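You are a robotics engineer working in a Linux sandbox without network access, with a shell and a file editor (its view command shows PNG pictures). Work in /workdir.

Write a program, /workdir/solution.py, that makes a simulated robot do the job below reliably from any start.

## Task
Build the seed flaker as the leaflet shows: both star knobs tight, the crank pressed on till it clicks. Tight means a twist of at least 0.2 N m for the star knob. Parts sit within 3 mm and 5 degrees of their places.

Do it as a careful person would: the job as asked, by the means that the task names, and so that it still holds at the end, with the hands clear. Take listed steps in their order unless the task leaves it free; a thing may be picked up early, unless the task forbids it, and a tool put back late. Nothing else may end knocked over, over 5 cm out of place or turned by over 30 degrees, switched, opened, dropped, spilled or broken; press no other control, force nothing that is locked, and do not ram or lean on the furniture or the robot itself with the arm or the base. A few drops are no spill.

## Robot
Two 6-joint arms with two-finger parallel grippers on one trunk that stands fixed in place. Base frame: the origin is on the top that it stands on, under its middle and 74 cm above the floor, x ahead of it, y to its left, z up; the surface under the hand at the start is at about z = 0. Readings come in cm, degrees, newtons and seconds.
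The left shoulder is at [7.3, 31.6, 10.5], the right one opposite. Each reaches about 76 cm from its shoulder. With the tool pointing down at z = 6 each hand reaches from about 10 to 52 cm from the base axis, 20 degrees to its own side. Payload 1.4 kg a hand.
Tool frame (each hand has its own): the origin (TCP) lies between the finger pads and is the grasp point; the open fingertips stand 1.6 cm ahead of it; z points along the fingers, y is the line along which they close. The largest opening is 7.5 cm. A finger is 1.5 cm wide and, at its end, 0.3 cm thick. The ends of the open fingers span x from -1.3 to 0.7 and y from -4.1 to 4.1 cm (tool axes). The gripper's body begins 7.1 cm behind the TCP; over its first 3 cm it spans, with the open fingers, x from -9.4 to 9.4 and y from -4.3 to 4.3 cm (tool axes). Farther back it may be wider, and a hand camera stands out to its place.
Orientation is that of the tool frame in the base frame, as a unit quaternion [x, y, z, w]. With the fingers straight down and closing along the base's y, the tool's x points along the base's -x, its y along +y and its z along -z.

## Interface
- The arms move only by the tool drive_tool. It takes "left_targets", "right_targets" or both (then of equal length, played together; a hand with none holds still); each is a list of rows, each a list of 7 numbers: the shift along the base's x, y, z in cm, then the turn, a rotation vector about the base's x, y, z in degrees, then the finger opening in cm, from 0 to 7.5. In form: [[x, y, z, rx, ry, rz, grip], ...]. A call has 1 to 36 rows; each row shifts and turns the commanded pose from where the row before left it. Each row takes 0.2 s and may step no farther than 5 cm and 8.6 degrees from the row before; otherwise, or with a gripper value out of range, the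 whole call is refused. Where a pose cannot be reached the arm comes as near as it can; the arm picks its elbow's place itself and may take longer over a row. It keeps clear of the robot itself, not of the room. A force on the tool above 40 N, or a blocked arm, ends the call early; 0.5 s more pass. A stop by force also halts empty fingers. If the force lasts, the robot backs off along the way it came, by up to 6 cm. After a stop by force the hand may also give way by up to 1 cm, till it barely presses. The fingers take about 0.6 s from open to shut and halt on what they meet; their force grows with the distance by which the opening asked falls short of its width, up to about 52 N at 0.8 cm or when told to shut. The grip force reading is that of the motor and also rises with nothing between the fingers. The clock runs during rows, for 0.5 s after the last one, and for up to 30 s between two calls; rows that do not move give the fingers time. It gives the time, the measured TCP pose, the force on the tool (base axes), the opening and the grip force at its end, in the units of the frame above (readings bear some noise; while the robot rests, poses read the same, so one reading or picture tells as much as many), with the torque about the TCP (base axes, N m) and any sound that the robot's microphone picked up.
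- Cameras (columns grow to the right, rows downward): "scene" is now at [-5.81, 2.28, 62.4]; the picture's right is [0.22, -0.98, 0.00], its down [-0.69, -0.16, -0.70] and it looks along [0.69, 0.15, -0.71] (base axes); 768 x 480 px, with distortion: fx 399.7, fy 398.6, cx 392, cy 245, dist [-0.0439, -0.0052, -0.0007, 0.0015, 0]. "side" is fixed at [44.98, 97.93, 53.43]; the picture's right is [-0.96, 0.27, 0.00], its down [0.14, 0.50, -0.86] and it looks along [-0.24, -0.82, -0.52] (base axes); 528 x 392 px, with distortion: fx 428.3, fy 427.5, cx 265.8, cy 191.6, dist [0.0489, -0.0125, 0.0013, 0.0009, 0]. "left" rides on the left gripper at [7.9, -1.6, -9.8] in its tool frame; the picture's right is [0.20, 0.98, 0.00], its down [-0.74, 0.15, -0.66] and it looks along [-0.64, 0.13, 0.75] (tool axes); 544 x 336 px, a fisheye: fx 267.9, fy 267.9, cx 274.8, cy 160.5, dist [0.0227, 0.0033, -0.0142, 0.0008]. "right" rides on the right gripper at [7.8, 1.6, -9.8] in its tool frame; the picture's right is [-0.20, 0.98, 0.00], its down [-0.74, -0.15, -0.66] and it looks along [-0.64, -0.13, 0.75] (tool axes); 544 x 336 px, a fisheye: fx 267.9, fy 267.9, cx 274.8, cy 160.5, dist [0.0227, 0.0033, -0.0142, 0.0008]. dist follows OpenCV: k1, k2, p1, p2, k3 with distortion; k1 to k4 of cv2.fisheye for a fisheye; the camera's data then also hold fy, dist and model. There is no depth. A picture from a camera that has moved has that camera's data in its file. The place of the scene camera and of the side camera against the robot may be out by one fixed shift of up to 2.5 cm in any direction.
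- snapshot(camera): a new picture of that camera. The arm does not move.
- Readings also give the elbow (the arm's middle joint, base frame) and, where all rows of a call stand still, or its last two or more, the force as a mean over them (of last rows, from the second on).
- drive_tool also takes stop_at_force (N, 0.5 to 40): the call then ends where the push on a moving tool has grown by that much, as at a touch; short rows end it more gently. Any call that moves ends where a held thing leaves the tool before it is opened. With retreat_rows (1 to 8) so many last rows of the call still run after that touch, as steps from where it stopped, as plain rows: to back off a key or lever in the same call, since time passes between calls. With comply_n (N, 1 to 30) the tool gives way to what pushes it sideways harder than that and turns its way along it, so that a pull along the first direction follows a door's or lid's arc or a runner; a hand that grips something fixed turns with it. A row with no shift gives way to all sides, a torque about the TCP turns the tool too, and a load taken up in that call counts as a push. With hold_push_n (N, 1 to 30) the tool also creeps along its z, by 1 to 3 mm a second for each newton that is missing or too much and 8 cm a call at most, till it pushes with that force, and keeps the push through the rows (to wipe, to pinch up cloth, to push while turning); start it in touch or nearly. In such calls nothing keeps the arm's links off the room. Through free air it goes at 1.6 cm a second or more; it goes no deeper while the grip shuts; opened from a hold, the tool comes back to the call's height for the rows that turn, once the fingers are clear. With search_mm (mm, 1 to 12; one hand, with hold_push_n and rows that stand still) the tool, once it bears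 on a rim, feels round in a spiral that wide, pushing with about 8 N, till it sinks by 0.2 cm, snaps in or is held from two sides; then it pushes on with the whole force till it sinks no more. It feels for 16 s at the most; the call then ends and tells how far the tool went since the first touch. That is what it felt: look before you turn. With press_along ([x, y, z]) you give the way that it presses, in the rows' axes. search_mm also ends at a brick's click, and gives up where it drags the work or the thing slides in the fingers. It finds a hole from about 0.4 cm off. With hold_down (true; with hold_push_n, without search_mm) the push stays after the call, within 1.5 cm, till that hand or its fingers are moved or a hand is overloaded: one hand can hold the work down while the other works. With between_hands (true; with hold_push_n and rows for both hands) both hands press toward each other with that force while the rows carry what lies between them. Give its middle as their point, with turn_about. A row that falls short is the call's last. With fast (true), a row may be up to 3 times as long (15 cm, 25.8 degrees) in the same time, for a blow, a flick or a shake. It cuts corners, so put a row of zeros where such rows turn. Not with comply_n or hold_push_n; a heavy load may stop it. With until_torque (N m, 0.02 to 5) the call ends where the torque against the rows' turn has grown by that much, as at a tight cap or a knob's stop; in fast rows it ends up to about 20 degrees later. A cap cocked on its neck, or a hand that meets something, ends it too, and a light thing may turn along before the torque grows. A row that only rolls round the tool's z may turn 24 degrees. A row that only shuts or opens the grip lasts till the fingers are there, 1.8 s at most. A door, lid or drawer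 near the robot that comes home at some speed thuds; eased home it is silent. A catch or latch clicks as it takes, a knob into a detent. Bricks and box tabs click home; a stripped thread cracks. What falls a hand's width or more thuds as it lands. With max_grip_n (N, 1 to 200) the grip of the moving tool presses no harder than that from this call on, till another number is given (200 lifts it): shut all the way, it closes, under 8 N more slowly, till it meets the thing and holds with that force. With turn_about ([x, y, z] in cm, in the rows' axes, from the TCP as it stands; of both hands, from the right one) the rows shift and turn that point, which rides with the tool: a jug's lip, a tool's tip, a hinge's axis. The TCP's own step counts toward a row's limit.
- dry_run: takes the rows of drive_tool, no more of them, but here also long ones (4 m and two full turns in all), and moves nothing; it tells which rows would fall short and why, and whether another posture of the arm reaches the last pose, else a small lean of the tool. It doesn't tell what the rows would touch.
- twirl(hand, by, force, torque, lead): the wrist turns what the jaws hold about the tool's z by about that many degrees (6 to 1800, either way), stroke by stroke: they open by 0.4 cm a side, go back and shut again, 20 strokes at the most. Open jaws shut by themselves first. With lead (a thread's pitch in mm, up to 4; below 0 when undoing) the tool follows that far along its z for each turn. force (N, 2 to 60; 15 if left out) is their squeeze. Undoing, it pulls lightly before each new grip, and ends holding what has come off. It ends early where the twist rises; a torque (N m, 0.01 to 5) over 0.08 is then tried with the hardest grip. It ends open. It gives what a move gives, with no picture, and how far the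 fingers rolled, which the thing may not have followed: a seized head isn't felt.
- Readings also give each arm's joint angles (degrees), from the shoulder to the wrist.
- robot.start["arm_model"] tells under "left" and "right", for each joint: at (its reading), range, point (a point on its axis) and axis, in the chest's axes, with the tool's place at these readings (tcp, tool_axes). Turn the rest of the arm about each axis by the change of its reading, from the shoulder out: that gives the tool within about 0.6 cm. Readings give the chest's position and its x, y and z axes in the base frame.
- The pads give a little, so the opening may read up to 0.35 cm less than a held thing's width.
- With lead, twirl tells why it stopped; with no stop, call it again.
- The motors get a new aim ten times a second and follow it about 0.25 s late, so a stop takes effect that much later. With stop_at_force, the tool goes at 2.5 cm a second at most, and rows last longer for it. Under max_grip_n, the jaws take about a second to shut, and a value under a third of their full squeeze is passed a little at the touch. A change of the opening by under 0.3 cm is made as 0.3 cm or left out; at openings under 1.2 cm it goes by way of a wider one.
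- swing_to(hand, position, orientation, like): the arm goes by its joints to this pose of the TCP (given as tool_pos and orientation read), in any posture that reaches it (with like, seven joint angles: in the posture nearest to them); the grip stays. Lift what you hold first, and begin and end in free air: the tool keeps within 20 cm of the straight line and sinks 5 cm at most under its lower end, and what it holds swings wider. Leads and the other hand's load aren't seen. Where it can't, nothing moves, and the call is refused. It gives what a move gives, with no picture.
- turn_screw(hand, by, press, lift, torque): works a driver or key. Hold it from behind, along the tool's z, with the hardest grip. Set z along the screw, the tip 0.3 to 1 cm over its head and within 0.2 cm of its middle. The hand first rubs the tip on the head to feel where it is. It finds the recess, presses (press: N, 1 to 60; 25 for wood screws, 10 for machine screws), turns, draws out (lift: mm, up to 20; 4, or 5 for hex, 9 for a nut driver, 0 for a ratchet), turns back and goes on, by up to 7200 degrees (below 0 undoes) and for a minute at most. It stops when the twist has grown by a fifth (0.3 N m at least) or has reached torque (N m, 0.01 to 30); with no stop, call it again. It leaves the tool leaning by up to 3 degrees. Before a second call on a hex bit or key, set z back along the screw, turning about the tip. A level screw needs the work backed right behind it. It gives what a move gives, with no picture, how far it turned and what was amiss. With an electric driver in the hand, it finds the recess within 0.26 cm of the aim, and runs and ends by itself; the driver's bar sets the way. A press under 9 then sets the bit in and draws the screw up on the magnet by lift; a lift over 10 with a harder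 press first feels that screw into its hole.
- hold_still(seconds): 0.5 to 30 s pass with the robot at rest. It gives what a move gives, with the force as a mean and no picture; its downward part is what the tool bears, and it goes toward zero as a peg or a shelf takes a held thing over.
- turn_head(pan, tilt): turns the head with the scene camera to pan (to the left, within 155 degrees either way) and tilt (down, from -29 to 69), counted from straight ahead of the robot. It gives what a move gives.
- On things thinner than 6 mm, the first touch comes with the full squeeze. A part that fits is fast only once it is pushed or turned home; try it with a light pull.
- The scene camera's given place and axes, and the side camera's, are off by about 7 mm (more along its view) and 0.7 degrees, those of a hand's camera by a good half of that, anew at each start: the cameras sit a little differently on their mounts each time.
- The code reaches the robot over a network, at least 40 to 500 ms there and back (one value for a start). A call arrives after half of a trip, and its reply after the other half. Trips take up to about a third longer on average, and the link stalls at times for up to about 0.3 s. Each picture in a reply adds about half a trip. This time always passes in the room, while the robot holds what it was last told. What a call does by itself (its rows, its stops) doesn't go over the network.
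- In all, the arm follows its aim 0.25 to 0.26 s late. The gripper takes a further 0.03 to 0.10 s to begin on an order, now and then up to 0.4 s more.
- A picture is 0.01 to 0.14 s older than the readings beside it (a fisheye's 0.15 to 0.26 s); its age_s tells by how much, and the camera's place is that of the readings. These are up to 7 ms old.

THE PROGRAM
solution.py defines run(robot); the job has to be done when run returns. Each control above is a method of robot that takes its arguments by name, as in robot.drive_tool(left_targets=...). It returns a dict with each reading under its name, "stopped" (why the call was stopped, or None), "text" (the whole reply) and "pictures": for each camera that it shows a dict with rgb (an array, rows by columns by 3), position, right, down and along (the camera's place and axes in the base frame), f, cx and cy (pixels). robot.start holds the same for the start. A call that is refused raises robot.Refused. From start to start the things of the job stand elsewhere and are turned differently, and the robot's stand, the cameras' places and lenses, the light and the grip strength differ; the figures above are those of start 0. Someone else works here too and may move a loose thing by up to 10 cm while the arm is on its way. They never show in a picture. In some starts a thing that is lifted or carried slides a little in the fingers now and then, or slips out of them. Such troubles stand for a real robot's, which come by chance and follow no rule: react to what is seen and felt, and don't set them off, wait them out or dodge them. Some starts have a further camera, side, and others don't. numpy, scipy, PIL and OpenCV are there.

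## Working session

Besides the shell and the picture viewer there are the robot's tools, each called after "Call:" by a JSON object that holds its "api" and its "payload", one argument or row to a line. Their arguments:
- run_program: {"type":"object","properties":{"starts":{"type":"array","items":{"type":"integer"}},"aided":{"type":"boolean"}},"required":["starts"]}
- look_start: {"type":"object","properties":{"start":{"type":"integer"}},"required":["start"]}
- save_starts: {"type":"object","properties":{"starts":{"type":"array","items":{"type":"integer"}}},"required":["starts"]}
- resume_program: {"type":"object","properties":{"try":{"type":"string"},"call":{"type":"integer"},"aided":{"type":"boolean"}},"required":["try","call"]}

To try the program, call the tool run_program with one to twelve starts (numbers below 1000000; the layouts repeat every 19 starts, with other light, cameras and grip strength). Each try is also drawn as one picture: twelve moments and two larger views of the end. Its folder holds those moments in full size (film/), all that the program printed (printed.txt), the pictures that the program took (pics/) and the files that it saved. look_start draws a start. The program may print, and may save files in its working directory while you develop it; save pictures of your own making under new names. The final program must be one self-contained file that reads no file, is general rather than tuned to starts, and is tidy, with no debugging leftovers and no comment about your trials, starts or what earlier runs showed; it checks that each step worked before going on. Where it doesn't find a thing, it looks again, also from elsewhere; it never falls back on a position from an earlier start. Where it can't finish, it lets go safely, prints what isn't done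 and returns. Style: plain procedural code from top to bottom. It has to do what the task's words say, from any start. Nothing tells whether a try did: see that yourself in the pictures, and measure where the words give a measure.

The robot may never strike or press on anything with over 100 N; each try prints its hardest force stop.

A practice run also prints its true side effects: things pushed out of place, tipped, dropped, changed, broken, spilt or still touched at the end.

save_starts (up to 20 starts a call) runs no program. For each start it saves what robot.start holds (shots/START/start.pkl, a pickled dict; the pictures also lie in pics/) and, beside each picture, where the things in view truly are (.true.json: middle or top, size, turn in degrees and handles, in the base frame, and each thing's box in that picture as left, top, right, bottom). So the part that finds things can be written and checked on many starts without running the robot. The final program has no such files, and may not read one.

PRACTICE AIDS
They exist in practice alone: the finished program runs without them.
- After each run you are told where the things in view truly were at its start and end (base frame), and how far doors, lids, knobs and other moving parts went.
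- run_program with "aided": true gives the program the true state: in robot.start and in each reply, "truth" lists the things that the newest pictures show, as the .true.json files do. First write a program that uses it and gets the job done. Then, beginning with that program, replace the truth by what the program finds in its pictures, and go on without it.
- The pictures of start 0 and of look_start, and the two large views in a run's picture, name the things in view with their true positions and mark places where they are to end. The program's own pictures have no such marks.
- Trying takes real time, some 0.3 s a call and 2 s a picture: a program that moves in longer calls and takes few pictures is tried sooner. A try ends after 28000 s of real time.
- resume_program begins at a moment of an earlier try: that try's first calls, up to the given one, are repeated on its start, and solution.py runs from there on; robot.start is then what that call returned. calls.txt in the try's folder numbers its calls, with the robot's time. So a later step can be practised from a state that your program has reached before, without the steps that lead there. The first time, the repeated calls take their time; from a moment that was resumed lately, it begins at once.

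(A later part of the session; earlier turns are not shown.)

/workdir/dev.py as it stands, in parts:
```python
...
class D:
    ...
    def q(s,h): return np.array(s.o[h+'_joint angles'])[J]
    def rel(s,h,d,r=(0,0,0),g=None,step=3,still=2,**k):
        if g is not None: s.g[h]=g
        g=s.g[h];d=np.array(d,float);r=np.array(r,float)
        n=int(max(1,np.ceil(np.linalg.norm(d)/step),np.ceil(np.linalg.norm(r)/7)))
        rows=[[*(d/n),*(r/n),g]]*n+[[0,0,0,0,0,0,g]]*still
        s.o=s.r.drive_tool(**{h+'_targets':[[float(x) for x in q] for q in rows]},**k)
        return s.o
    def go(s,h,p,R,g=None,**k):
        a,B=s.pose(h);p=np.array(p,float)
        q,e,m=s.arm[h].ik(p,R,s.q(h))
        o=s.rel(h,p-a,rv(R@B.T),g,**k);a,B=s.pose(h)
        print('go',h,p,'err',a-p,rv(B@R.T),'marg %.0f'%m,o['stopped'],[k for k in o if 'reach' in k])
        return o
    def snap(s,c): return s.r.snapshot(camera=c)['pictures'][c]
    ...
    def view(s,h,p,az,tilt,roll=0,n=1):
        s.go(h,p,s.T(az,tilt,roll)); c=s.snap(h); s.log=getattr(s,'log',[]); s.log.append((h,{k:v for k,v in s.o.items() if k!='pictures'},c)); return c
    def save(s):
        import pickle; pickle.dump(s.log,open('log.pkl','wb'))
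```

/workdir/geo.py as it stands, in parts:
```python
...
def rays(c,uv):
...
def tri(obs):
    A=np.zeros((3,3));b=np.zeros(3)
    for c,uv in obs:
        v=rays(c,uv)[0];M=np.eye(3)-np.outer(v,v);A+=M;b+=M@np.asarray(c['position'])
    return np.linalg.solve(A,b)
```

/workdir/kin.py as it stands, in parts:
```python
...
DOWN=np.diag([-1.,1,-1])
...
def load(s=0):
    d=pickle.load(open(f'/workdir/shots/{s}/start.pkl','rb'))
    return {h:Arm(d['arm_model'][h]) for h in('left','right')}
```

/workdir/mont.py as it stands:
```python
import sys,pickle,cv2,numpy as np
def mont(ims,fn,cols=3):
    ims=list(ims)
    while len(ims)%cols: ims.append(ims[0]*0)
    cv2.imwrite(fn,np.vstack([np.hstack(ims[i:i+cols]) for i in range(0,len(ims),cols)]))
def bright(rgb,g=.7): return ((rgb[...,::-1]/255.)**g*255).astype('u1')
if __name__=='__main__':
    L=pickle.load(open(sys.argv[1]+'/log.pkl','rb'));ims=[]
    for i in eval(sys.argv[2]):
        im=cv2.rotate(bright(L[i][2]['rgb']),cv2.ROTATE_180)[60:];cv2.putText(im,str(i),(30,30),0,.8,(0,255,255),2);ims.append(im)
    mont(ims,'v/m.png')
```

View /workdir/v/m.png

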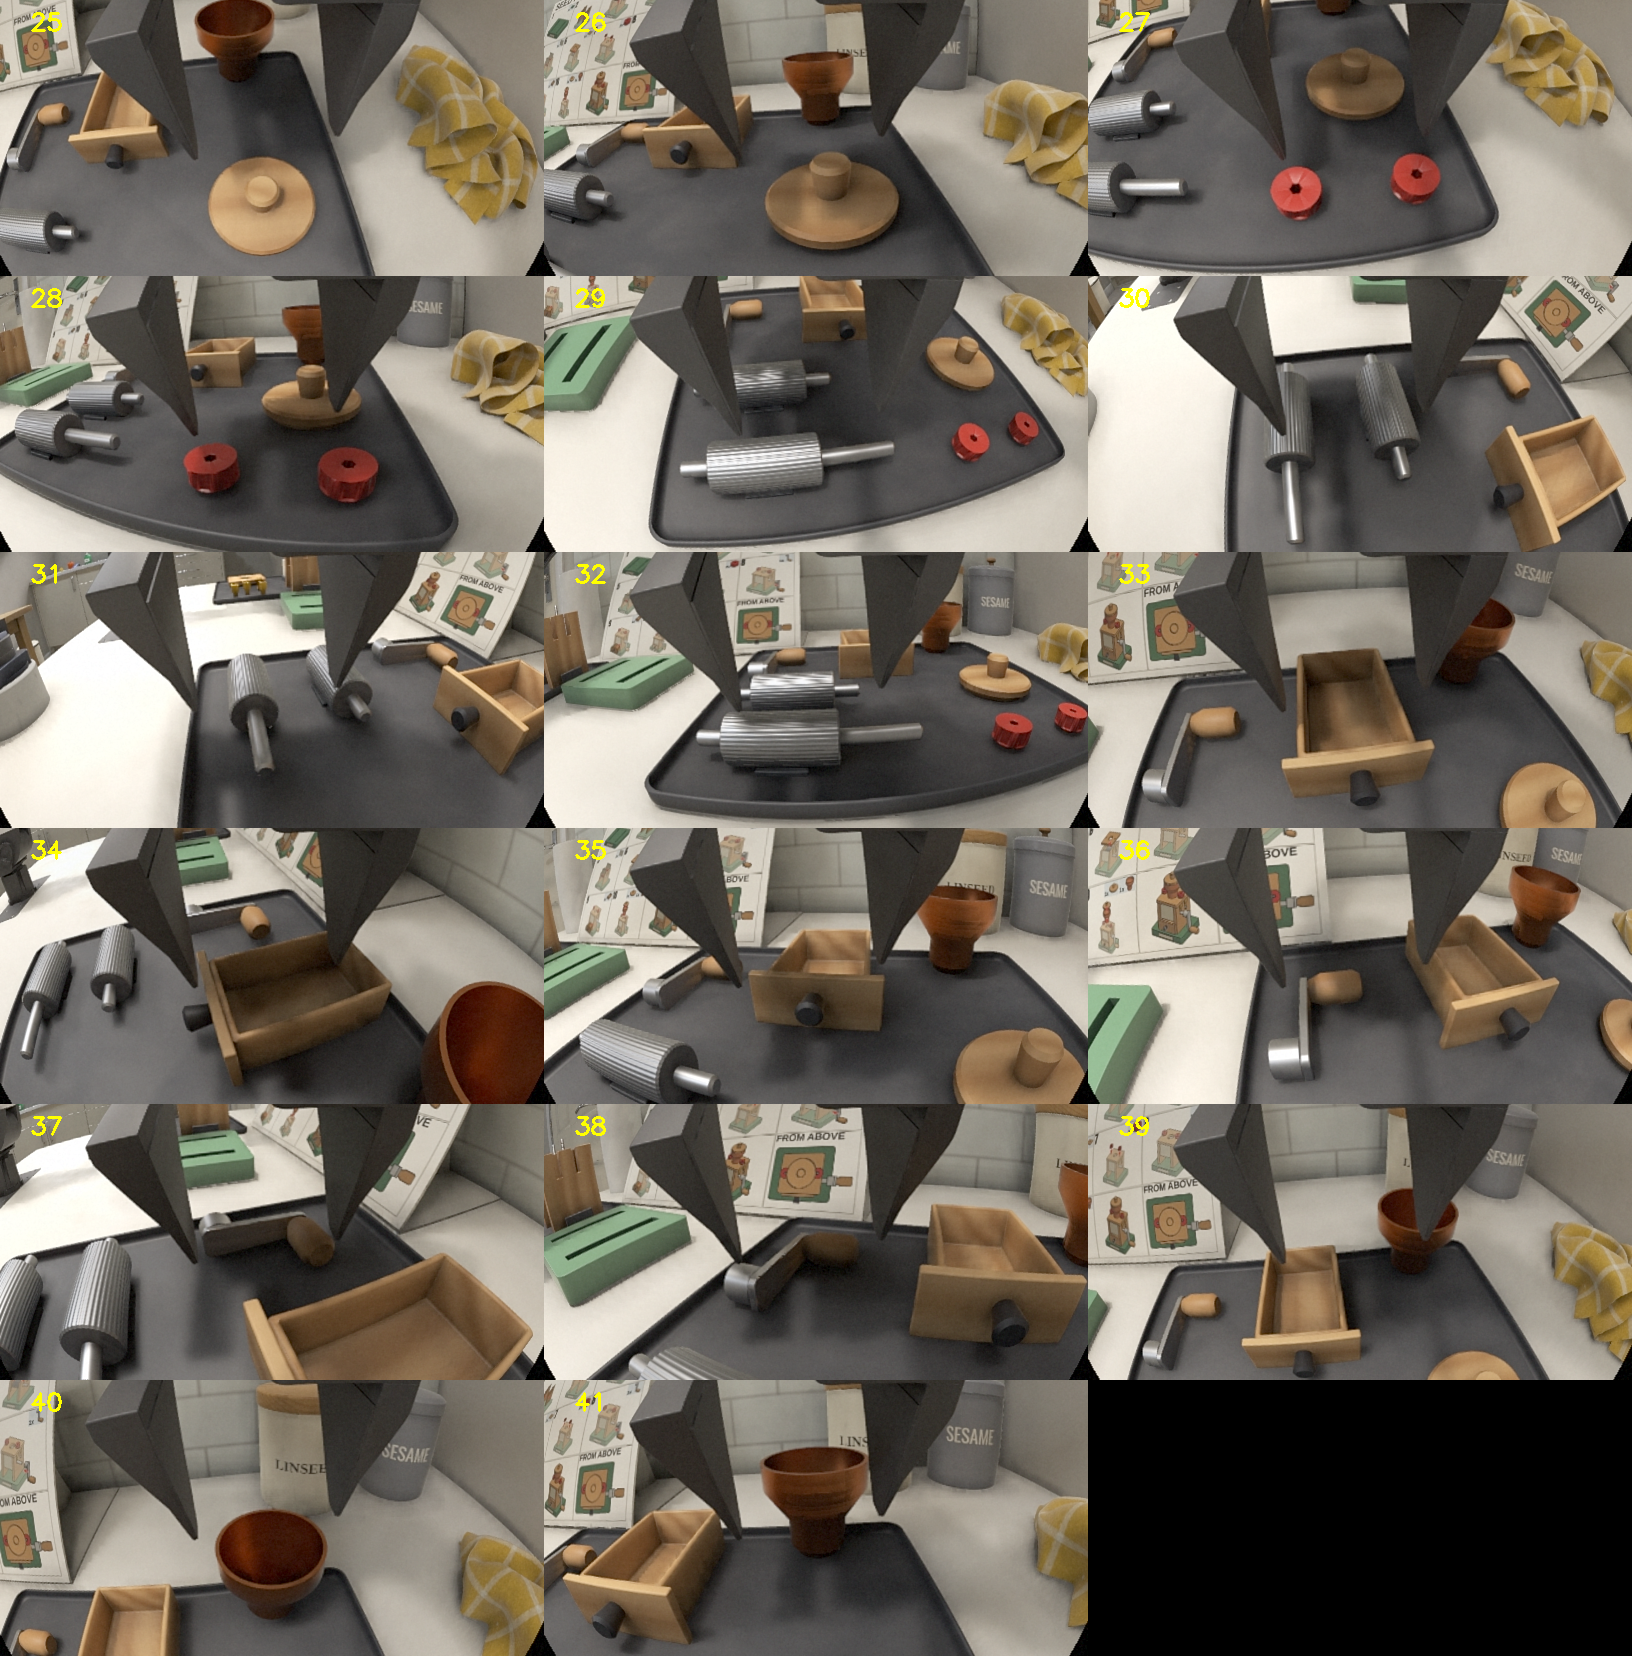

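```bash
cd /workdir
cat > vis.py <<'EOF'
import numpy as np, cv2
from scipy.spatial.transform import Rotation as Rot
from scipy.spatial import ConvexHull, cKDTree

def frame(p=(0,0,0),r=(0,0,0)):
    T=np.eye(4);T[:3,3]=p
    T[:3,:3]=r if np.ndim(r)==2 else Rot.from_rotvec(r,degrees=True).as_matrix()
    return T
def at(x,y,z,yaw=0): return frame((x,y,z),(0,0,yaw))
inv=np.linalg.inv
def apply(T,P): return np.asarray(P)@T[:3,:3].T+T[:3,3]
def rotvec(T): return Rot.from_matrix(T[:3,:3]).as_rotvec(degrees=True)
def camT(c): return frame(c['position'],Rot.from_matrix(np.array([c['right'],c['down'],c['along']]).T).as_matrix())
def pix(c,q):
    d=c['dist']
    if c['model']=='fisheye':
        r=np.hypot(q[...,0],q[...,1])+1e-9;t=np.arctan2(r,q[...,2]);t2=t*t
        s=t*(1+t2*(d[0]+t2*(d[1]+t2*(d[2]+t2*d[3]))))/r
        s=np.where(t<1.3,s,1e3)
        x,y=q[...,0]*s,q[...,1]*s
    else:
        z=np.maximum(q[...,2],1e-3);a,b=np.clip(q[...,0]/z,-1.6,1.6),np.clip(q[...,1]/z,-1.6,1.6);r2=a*a+b*b;k=1+r2*(d[0]+r2*(d[1]+r2*d[4]))
        x=a*k+2*d[2]*a*b+d[3]*(r2+2*a*a);y=b*k+d[2]*(r2+2*b*b)+2*d[3]*a*b
    return np.stack([c['f']*x+c['cx'],c['fy']*y+c['cy']],-1)

# ---- shapes
def box(x0,x1,y0,y1,z0,z1):
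    return np.array([[x,y,z] for x in(x0,x1) for y in(y0,y1) for z in(z0,z1)],float)
def line(a,b,n):
    a,b=np.array(a,float),np.array(b,float)
    s=(np.arange(n)[:,None]+.5)/n
    return np.c_[a+(b-a)*s,np.tile((b-a)/np.linalg.norm(b-a),(n,1))]
def ring(T,r,n,a0=0,a1=360):
    a=np.radians(a0+(a1-a0)*(np.arange(n)+.5)/n);c,s=np.cos(a),np.sin(a)
    return np.c_[apply(T,np.c_[r*c,r*s,0*a]),np.c_[-s,c,0*a]@T[:3,:3].T]
def planes(V):
    E=ConvexHull(V).equations
    return E[np.unique(E.round(4),axis=0,return_index=True)[1]]
def hidden(P,eye,solids,grow=-.03):
    if not solids: return np.zeros(len(P),bool)
    E=np.vstack(solids).astype('f4');idx=np.cumsum([0]+[len(s) for s in solids[:-1]])
    f=E[:,:3]@P.T.astype('f4')+(E[:,3:]-grow);g=(E[:,:3]@eye.astype('f4')+E[:,3]-grow)[:,None]
    t=f/np.where(np.abs(f-g)<1e-6,1e-6,f-g)
    t0=np.maximum.reduceat(np.where(f>0,np.where(g>0,2,t),0),idx)
    t1=np.minimum.reduceat(np.where((f<=0)&(g>0),t,1),idx)
    return (t0<t1).any(0)
def moved(E,T):
    n=E[:,:3]@T[:3,:3].T
    return np.c_[n,E[:,3]-n@T[:3,3]]
def outline(part,eye):
    out=[part['edges']]
    for T,z0,r0,z1,r1,n in part['cones']:
        e=apply(inv(T),eye);c=(r0+(e[2]-z0)*(r1-r0)/(z1-z0))/np.hypot(e[0],e[1])
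        for s in(-1,1):
            a=np.arctan2(e[1],e[0])+s*np.arccos(np.clip(c,-1,1));u=np.array([np.cos(a),np.sin(a),0])
            L=line(apply(T,u*r0+[0,0,z0]),apply(T,u*r1+[0,0,z1]),n)
            if abs(c)>=1: L[:,:3]=eye+[0,0,1e-3]
            out.append(L)
    return np.vstack(out)
def prep(rgb):
    return cv2.GaussianBlur(np.sqrt(rgb.astype('f4')/255+.01),(0,0),.7)
def sample(img,uv):
    m=uv.reshape(uv.shape[0],-1,2).astype('f4')
    return cv2.remap(img,m[...,0],m[...,1],cv2.INTER_LINEAR,borderMode=cv2.BORDER_REPLICATE).reshape(uv.shape[:-1]+img.shape[2:])
def inside(c,uv,m=4):
    h,w=c['rgb'].shape[:2]
    ok=(uv[...,0]>m)&(uv[...,0]<w-1-m)&(uv[...,1]>m)&(uv[...,1]<h-1-m)
    if c['model']=='fisheye': ok&=np.hypot(uv[...,0]-c['cx'],uv[...,1]-c['cy'])<275
    return ok
def normals(c,Q,Tn):
    uv=pix(c,Q);t=pix(c,Q+.02*Tn)-uv;L=np.linalg.norm(t,axis=1,keepdims=True)+1e-9;t=t/L
    return uv,np.c_[-t[:,1],t[:,0]],L[:,0]/.02
def profile(img,uv,n,reach,step=.5):
    s=np.arange(-reach-1,reach+1+step/2,step);t=np.c_[n[:,1],-n[:,0]]
    pr=sum(sample(img,uv[:,None]+n[:,None]*s[:,None]+k*t[:,None]) for k in(-1.5,0,1.5))/3
    k=int(round(1/step))
    return s[k:-k],np.linalg.norm(pr[:,2*k:]-pr[:,:-2*k],axis=2)
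def peak(s,g,sig,floor=.02):
    pk=np.zeros_like(g);pk[:,1:-1]=g[:,1:-1]*((g[:,1:-1]>=g[:,:-2])&(g[:,1:-1]>g[:,2:]))
    sc=pk/(pk+.06)*(pk>floor)*np.exp(-.5*(s/sig)**2)
    j=np.clip(sc.argmax(1),1,len(s)-2);i=np.arange(len(g));a,b,c=g[i,j-1],g[i,j],g[i,j+1]
    off=s[j]+(s[1]-s[0])*np.clip(.5*(a-c)/np.minimum(a-2*b+c,-1e-6),-.5,.5)
    return off,np.where(sc[i,j]>0,b*b/(b*b+.05**2),0)
EOF
cat > fing.py <<'EOF'
from mont import *
L=pickle.load(open('runs/004_start0/log.pkl','rb'))
for h in('left','right'):
    A=np.array([l[2]['rgb'] for l in L if l[0]==h]).astype('f4')
    m=A.mean(0).astype('u1')
    im=cv2.resize(bright(m,.55)[90:336,80:480],None,fx=3,fy=3,interpolation=cv2.INTER_CUBIC)
    cv2.imwrite(f'v/f_{h}.png',im)
mont([cv2.imread('v/f_left.png'),cv2.imread('v/f_right.png')],'v/m.png',1)
EOF
python3 fing.py
cat > solution.py <<'EOF'
import sys; sys.path.insert(0,'/workdir')
from dev import *
def run(robot):
    d=D(robot)
    d.go('left',[25,35,15],DOWN)
    for h,s in(('left',1),('right',-1)):
        if s<0: d.go('left',[25,35,15],DOWN); d.go(h,[25,-25,15],DOWN)
        d.go(h,[8,s*8,6],d.T(-s*90,0))
        for g in(7.5,6,4.5,3,1.5,0):
            d.rel(h,[0,0,0],g=g,still=5); c=d.snap(h); d.log=getattr(d,'log',[])+[(h,d.o,c)]; print(d.o[h+'_grip_width'],d.o[h+'_grip_force'])
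    # the right hand seen from the left camera
    d.go('right',[12,0,10],d.T(90,0),g=7.5)
    for p,az,t in(([16,14,12],-90,30),([21,10,12],-130,30),([26,4,12],-160,25),([10,13,9],-70,30)):
        d.view('left',p,az,t)
    d.save()
EOF
```

```text
(no output)
```

Call:
{"api": "run_program", "payload": {
  "starts": [0]
}}

```text
start 0: the program ran to its end; ended at 55 s after 38 calls; force stops 0; side effects: none; picture: runs/005_start0/film.png
truly, at the start (base frame, cm): flaker foot middle [40.7, 20.4, 1.3], turned 85.0 degrees; flaker side middle [44.5, 45.5, 7.0], turned -90.0 degrees; guard panel middle [42.0, 55.2, 3.4], turned -90.0 degrees; bearing block middle [33.0, 44.0, 1.9], turned -90.0 degrees; bearing block middle [27.0, 44.0, 1.9], turned -90.0 degrees; flaker side middle [44.5, 39.0, 7.0], turned 90.0 degrees; guard panel middle [47.5, 55.2, 3.4], turned -90.0 degrees; bearing block middle [33.0, 38.2, 1.9], turned -90.0 degrees; bearing block middle [27.0, 38.2, 1.9], turned -90.0 degrees; long roller middle [26.5, -4.4, 2.0], turned 0.0 degrees; short roller middle [33.2, -3.0, 2.0], turned 0.0 degrees; flaker top middle [30.5, 54.5, 1.9], turned -90.0 degrees; seed hopper middle [49.7, -21.7, 3.9], turned -171.0 degrees; hopper lid middle [34.8, -22.0, 2.1], turned -90.0 degrees; flake drawer middle [44.4, -11.0, 2.2], turned -90.0 degrees; star knob middle [26.0, -17.5, 1.2], turned -90.0 degrees
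truly, at the end (base frame, cm): flaker foot middle [40.7, 20.4, 1.3], turned 85.0 degrees; flaker side middle [44.5, 45.5, 7.0], turned -90.0 degrees; guard panel middle [42.0, 55.2, 3.4], turned -90.0 degrees; bearing block middle [33.0, 44.0, 1.9], turned -90.0 degrees; bearing block middle [27.0, 44.0, 1.9], turned -90.0 degrees; flaker side middle [44.5, 39.0, 7.0], turned 90.0 degrees; guard panel middle [47.5, 55.2, 3.4], turned -90.0 degrees; bearing block middle [33.0, 38.2, 1.9], turned -90.0 degrees; bearing block middle [27.0, 38.2, 1.9], turned -90.0 degrees; long roller middle [26.5, -4.4, 2.0], turned 0.0 degrees; short roller middle [33.2, -3.0, 2.0], turned 0.0 degrees; flaker top middle [30.5, 54.5, 1.9], turned -90.0 degrees; seed hopper middle [49.7, -21.7, 3.9], turned -171.0 degrees; hopper lid middle [34.8, -22.0, 2.1], turned -90.0 degrees; flake drawer middle [44.4, -11.0, 2.2], turned -90.0 degrees; star knob middle [26.0, -17.5, 1.2], turned -90.0 degrees
go left [25. 35. 15.] err [-0.1   0.02 -0.37] [-0.34  0.8  -0.11] marg 6 None []
go left [8. 8. 6.] err [0.1  0.42 0.35] [-0.49 -0.16  0.89] marg 28 None []
7.5 0.0
6.0 0.1
4.5 0.1
3.0 0.2
1.5 0.0
0.0 40.1
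go left [25. 35. 15.] err [-0.16 -0.42  0.  ] [ 0.34 -0.69 -1.15] marg 6 None []
go right [ 25. -25.  15.] err [ 0.23  0.06 -0.02] [0.46 0.11 0.11] marg 6 None []
go right [ 8. -8.  6.] err [-0.12 -0.78  0.14] [-0.57 -0.08 -1.94] marg 28 None ['right hand out of reach, approached as far as the arm can']
7.5 0.1
6.0 0.1
4.5 0.0
3.0 0.0
1.5 0.0
0.0 39.7
go right [12.  0. 10.] err [-0.19  0.1   0.14] [ 0.65 -0.32 -0.16] marg 16 None []
go left [16. 14. 12.] err [1.8  3.87 0.72] [ 5.01  4.92 16.46] marg 28 None ['left hand out of reach, approached as far as the arm can']
go left [21. 10. 12.] err [-0.06  0.16 -0.08] [-0.36 -0.14 -0.28] marg 15 None []
go left [26.  4. 12.] err [-0.23 -0.1   0.08] [-0.48  0.62  0.14] marg 0 None []
go left [10. 13.  9.] err [10.33 -5.98  1.94] [  2.02  -4.46 -47.8 ] marg 33 None ['left hand out of reach, approached as far as the arm can']
```

View /workdir/v/m.png

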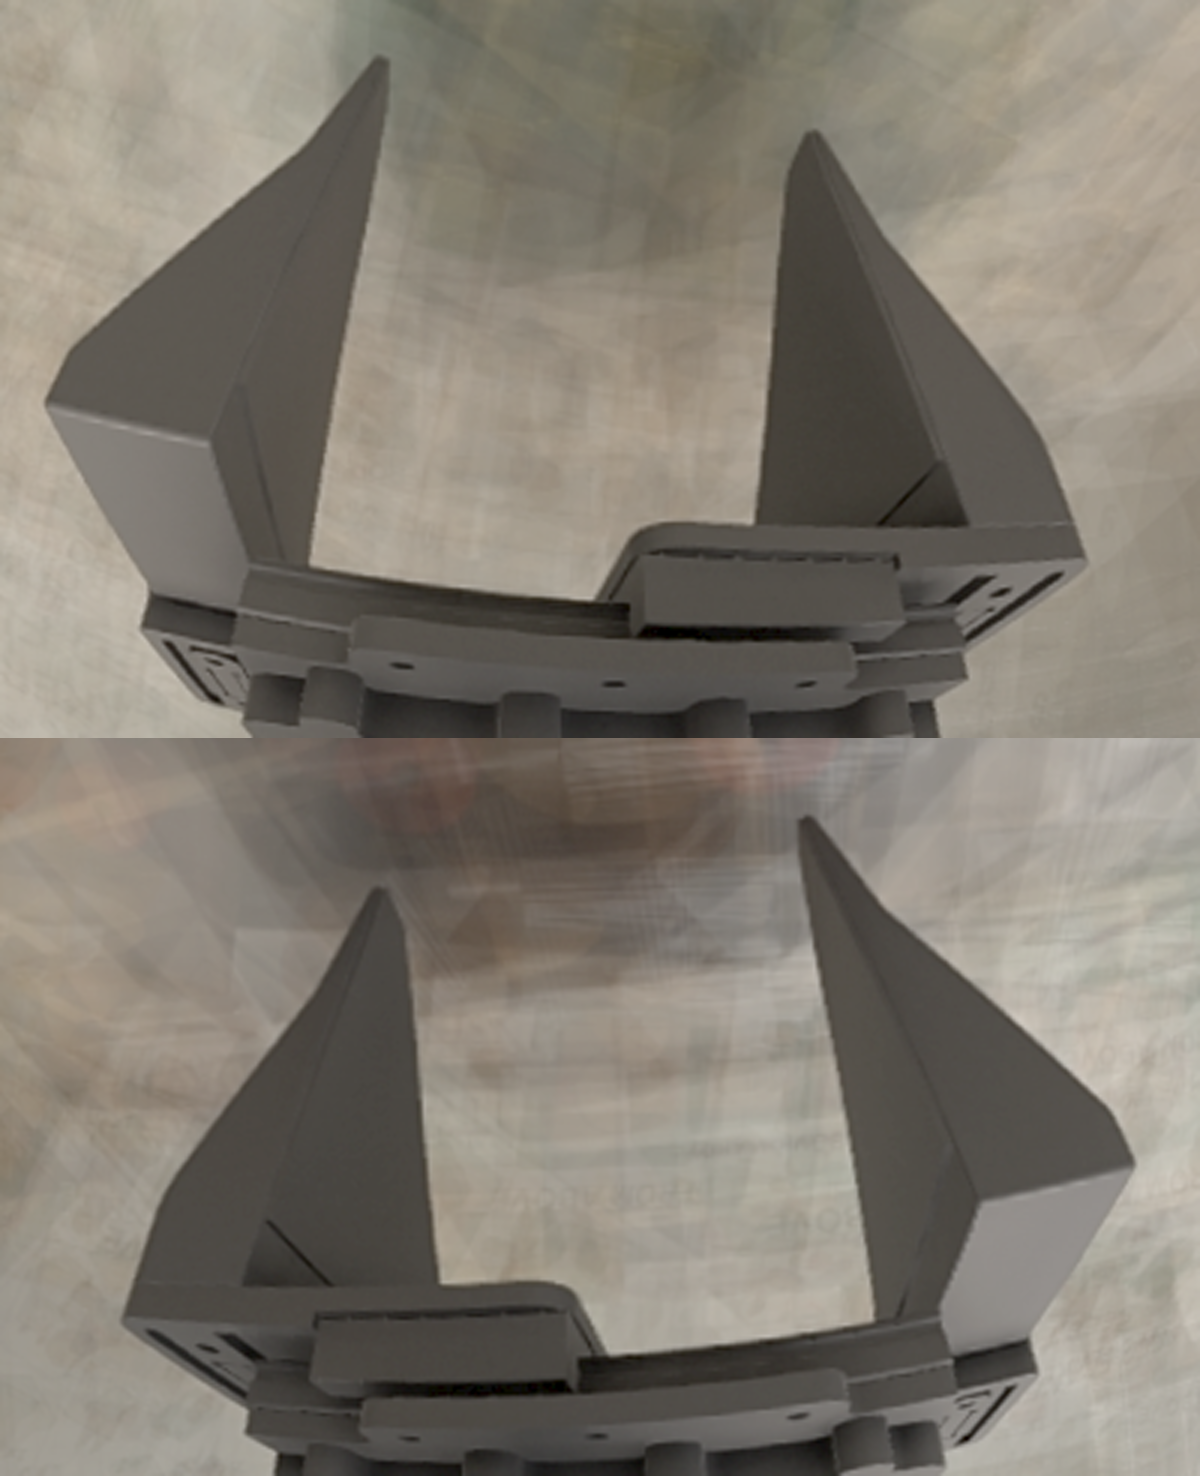

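```bash
cd /workdir; python3 mont.py runs/005_start0 "[1,3,4,5,11,12,13,14,15]"
```

```text
(no output)
```

View /workdir/v/m.png

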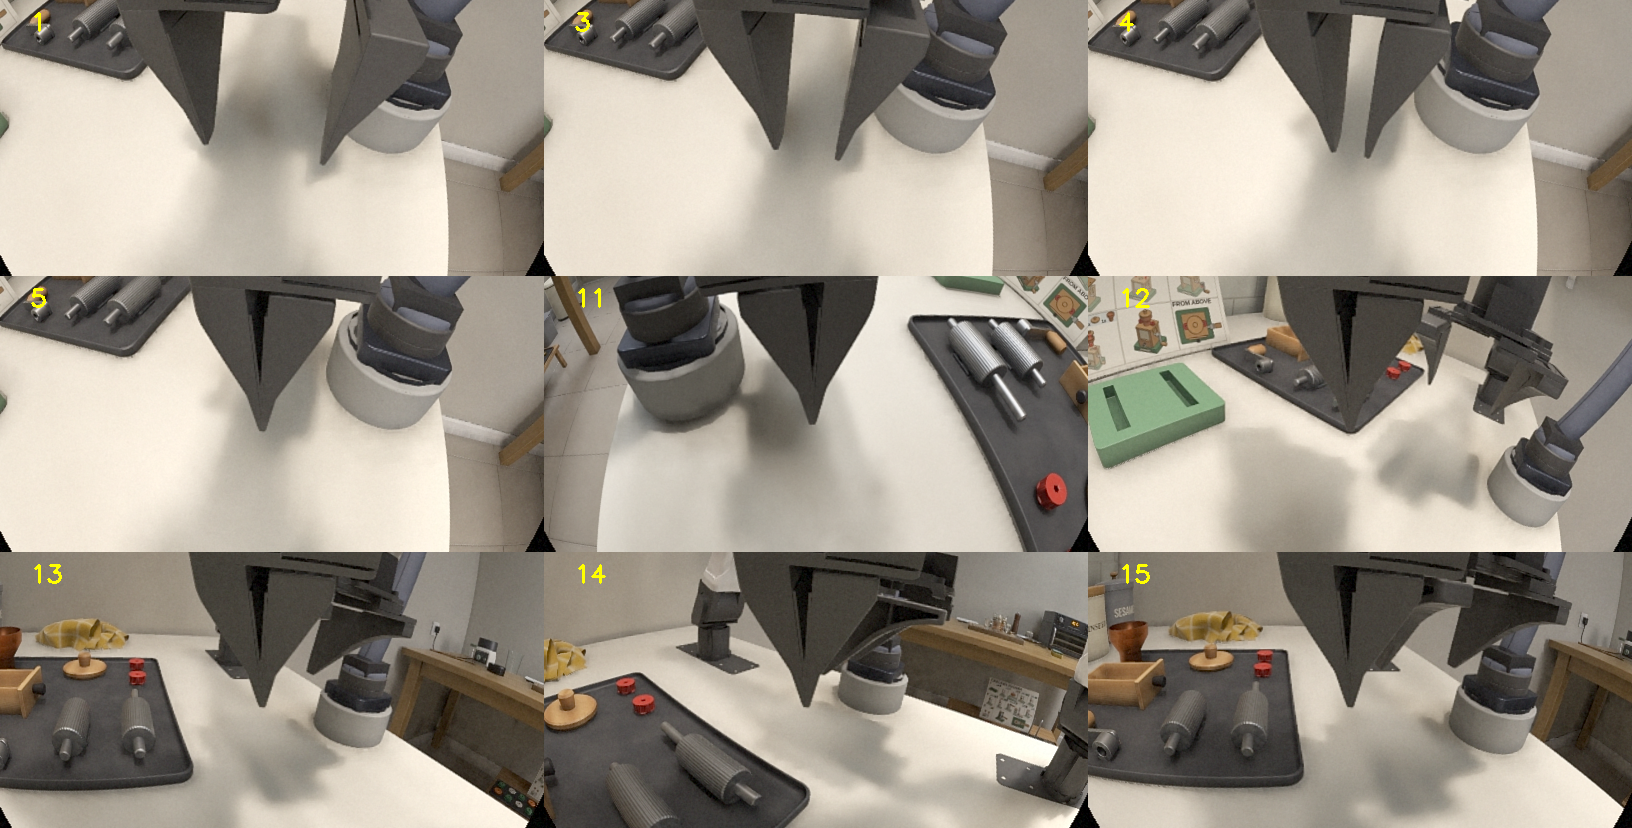

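```bash
cd /workdir; cat > t1.py <<'EOF'
from geo import *
import pickle,vis
np.set_printoptions(precision=3,suppress=True,linewidth=160)
M={}
for h in('left','right'):
    Ts=[]
    for s in range(19):
        d=pickle.load(open(f'shots/{s}/start.pkl','rb'));c=d['pictures'][h]
        T=vis.frame(d[h+'_tool_pos'],Rot.from_quat(d[h+'_orientation']).as_matrix())
        Ts.append(np.linalg.inv(T)@vis.camT(c))
        if h=='left' and s<5: print({k:c[k] for k in('f','fy','cx','cy','dist')},{k:d['pictures']['scene'][k] for k in('f','cx','cy')})
    print(np.mean(Ts,0),np.std(Ts,0).max(), vis.rotvec(np.mean(Ts,0)));M[h]=np.mean(Ts,0)
c0=json.load(open('shots/0/pics/000_left.json'))
def cam(h,mirror):
    T=M[h].copy()
    if mirror: T[1]*=-1
    return dict(c0,position=T[:3,3],right=T[:3,0],down=T[:3,1],along=T[:3,2])
U=lambda p:[(p[0]+.5)/3-.5+80,(p[1]+.5)/3-.5+90]
for n,la,lb,ra,rb in(('tip',(381,58),(813,131),(381,150),(806,79)),('far',(388,100),(789,172),(405,190),(800,120)),('knee',(303,150),(885,238),(315,258),(885,172)),('sh',(68,352),(1032,420),(168,452),(1110,372))):
    print(n,tri([(cam('left',1),U(la)),(cam('left',0),U(lb))]),tri([(cam('right',1),U(ra)),(cam('right',0),U(rb))]))
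def ony(c,p,y):
    v=rays(c,U(p))[0];P=c['position'];return P+v*(y-P[1])/v[1]
for p in((813,131),(789,172),(756,522),(940,462),(965,520)): print(p,ony(cam('left',0),p,3.75))
for p in((381,150),(405,190),(440,545),(268,484)): print(p,ony(cam('right',1),p,3.75))
for p in((211,440),(240,385),(310,565)): print(p,ony(cam('left',1),p,3.75))
EOF
python3 t1.py
```

```text
{'f': 267.9, 'fy': 267.9, 'cx': 274.8, 'cy': 160.5, 'dist': array([ 0.023,  0.003, -0.014,  0.001])} {'f': 399.7, 'cx': 392.0, 'cy': 245.0}
{'f': 267.9, 'fy': 267.9, 'cx': 274.8, 'cy': 160.5, 'dist': array([ 0.023,  0.003, -0.014,  0.001])} {'f': 381.1, 'cx': 392.0, 'cy': 245.0}
{'f': 267.9, 'fy': 267.9, 'cx': 274.8, 'cy': 160.5, 'dist': array([ 0.023,  0.003, -0.014,  0.001])} {'f': 403.9, 'cx': 392.0, 'cy': 245.0}
{'f': 267.9, 'fy': 267.9, 'cx': 274.8, 'cy': 160.5, 'dist': array([ 0.023,  0.003, -0.014,  0.001])} {'f': 385.6, 'cx': 392.0, 'cy': 245.0}
{'f': 267.9, 'fy': 267.9, 'cx': 274.8, 'cy': 160.5, 'dist': array([ 0.023,  0.003, -0.014,  0.001])} {'f': 375.5, 'cx': 392.0, 'cy': 245.0}
[[ 0.203 -0.739 -0.643  7.866]
 [ 0.979  0.153  0.133 -1.631]
 [ 0.    -0.657  0.754 -9.774]
 [ 0.     0.     0.     1.   ]] 0.025050540139108502 [-34.339 -27.965  74.705]
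[[-0.203 -0.738 -0.643  7.859]
 [ 0.979 -0.153 -0.133  1.636]
 [ 0.    -0.657  0.754 -9.675]
 [ 0.     0.     0.     1.   ]] 0.04076151171700414 [-29.518 -36.262  96.807]
tip [1.468 3.435 0.57 ] [-0.162  4.024  2.459]
far [0.75  3.264 0.435] [-1.105  3.872  2.43 ]
knee [ 1.555  3.923 -1.97 ] [-0.152  4.651 -0.4  ]
sh [ 0.875  5.879 -4.797] [-0.968  6.955 -3.903]
(813, 131) [1.09  3.75  1.227]
(789, 172) [0.012 3.75  1.429]
(756, 522) [-3.744  3.75  -3.515]
(940, 462) [ 1.38   3.75  -5.461]
(965, 520) [ 1.509  3.75  -6.279]
(381, 150) [0.237 3.75  1.88 ]
(405, 190) [-0.947  3.75   2.137]
(440, 545) [-4.987  3.75  -3.275]
(268, 484) [ 0.574  3.75  -5.178]
(211, 440) [ 1.44   3.75  -6.165]
(240, 385) [ 1.121  3.75  -5.299]
(310, 565) [-6.037  3.75  -4.169]
```

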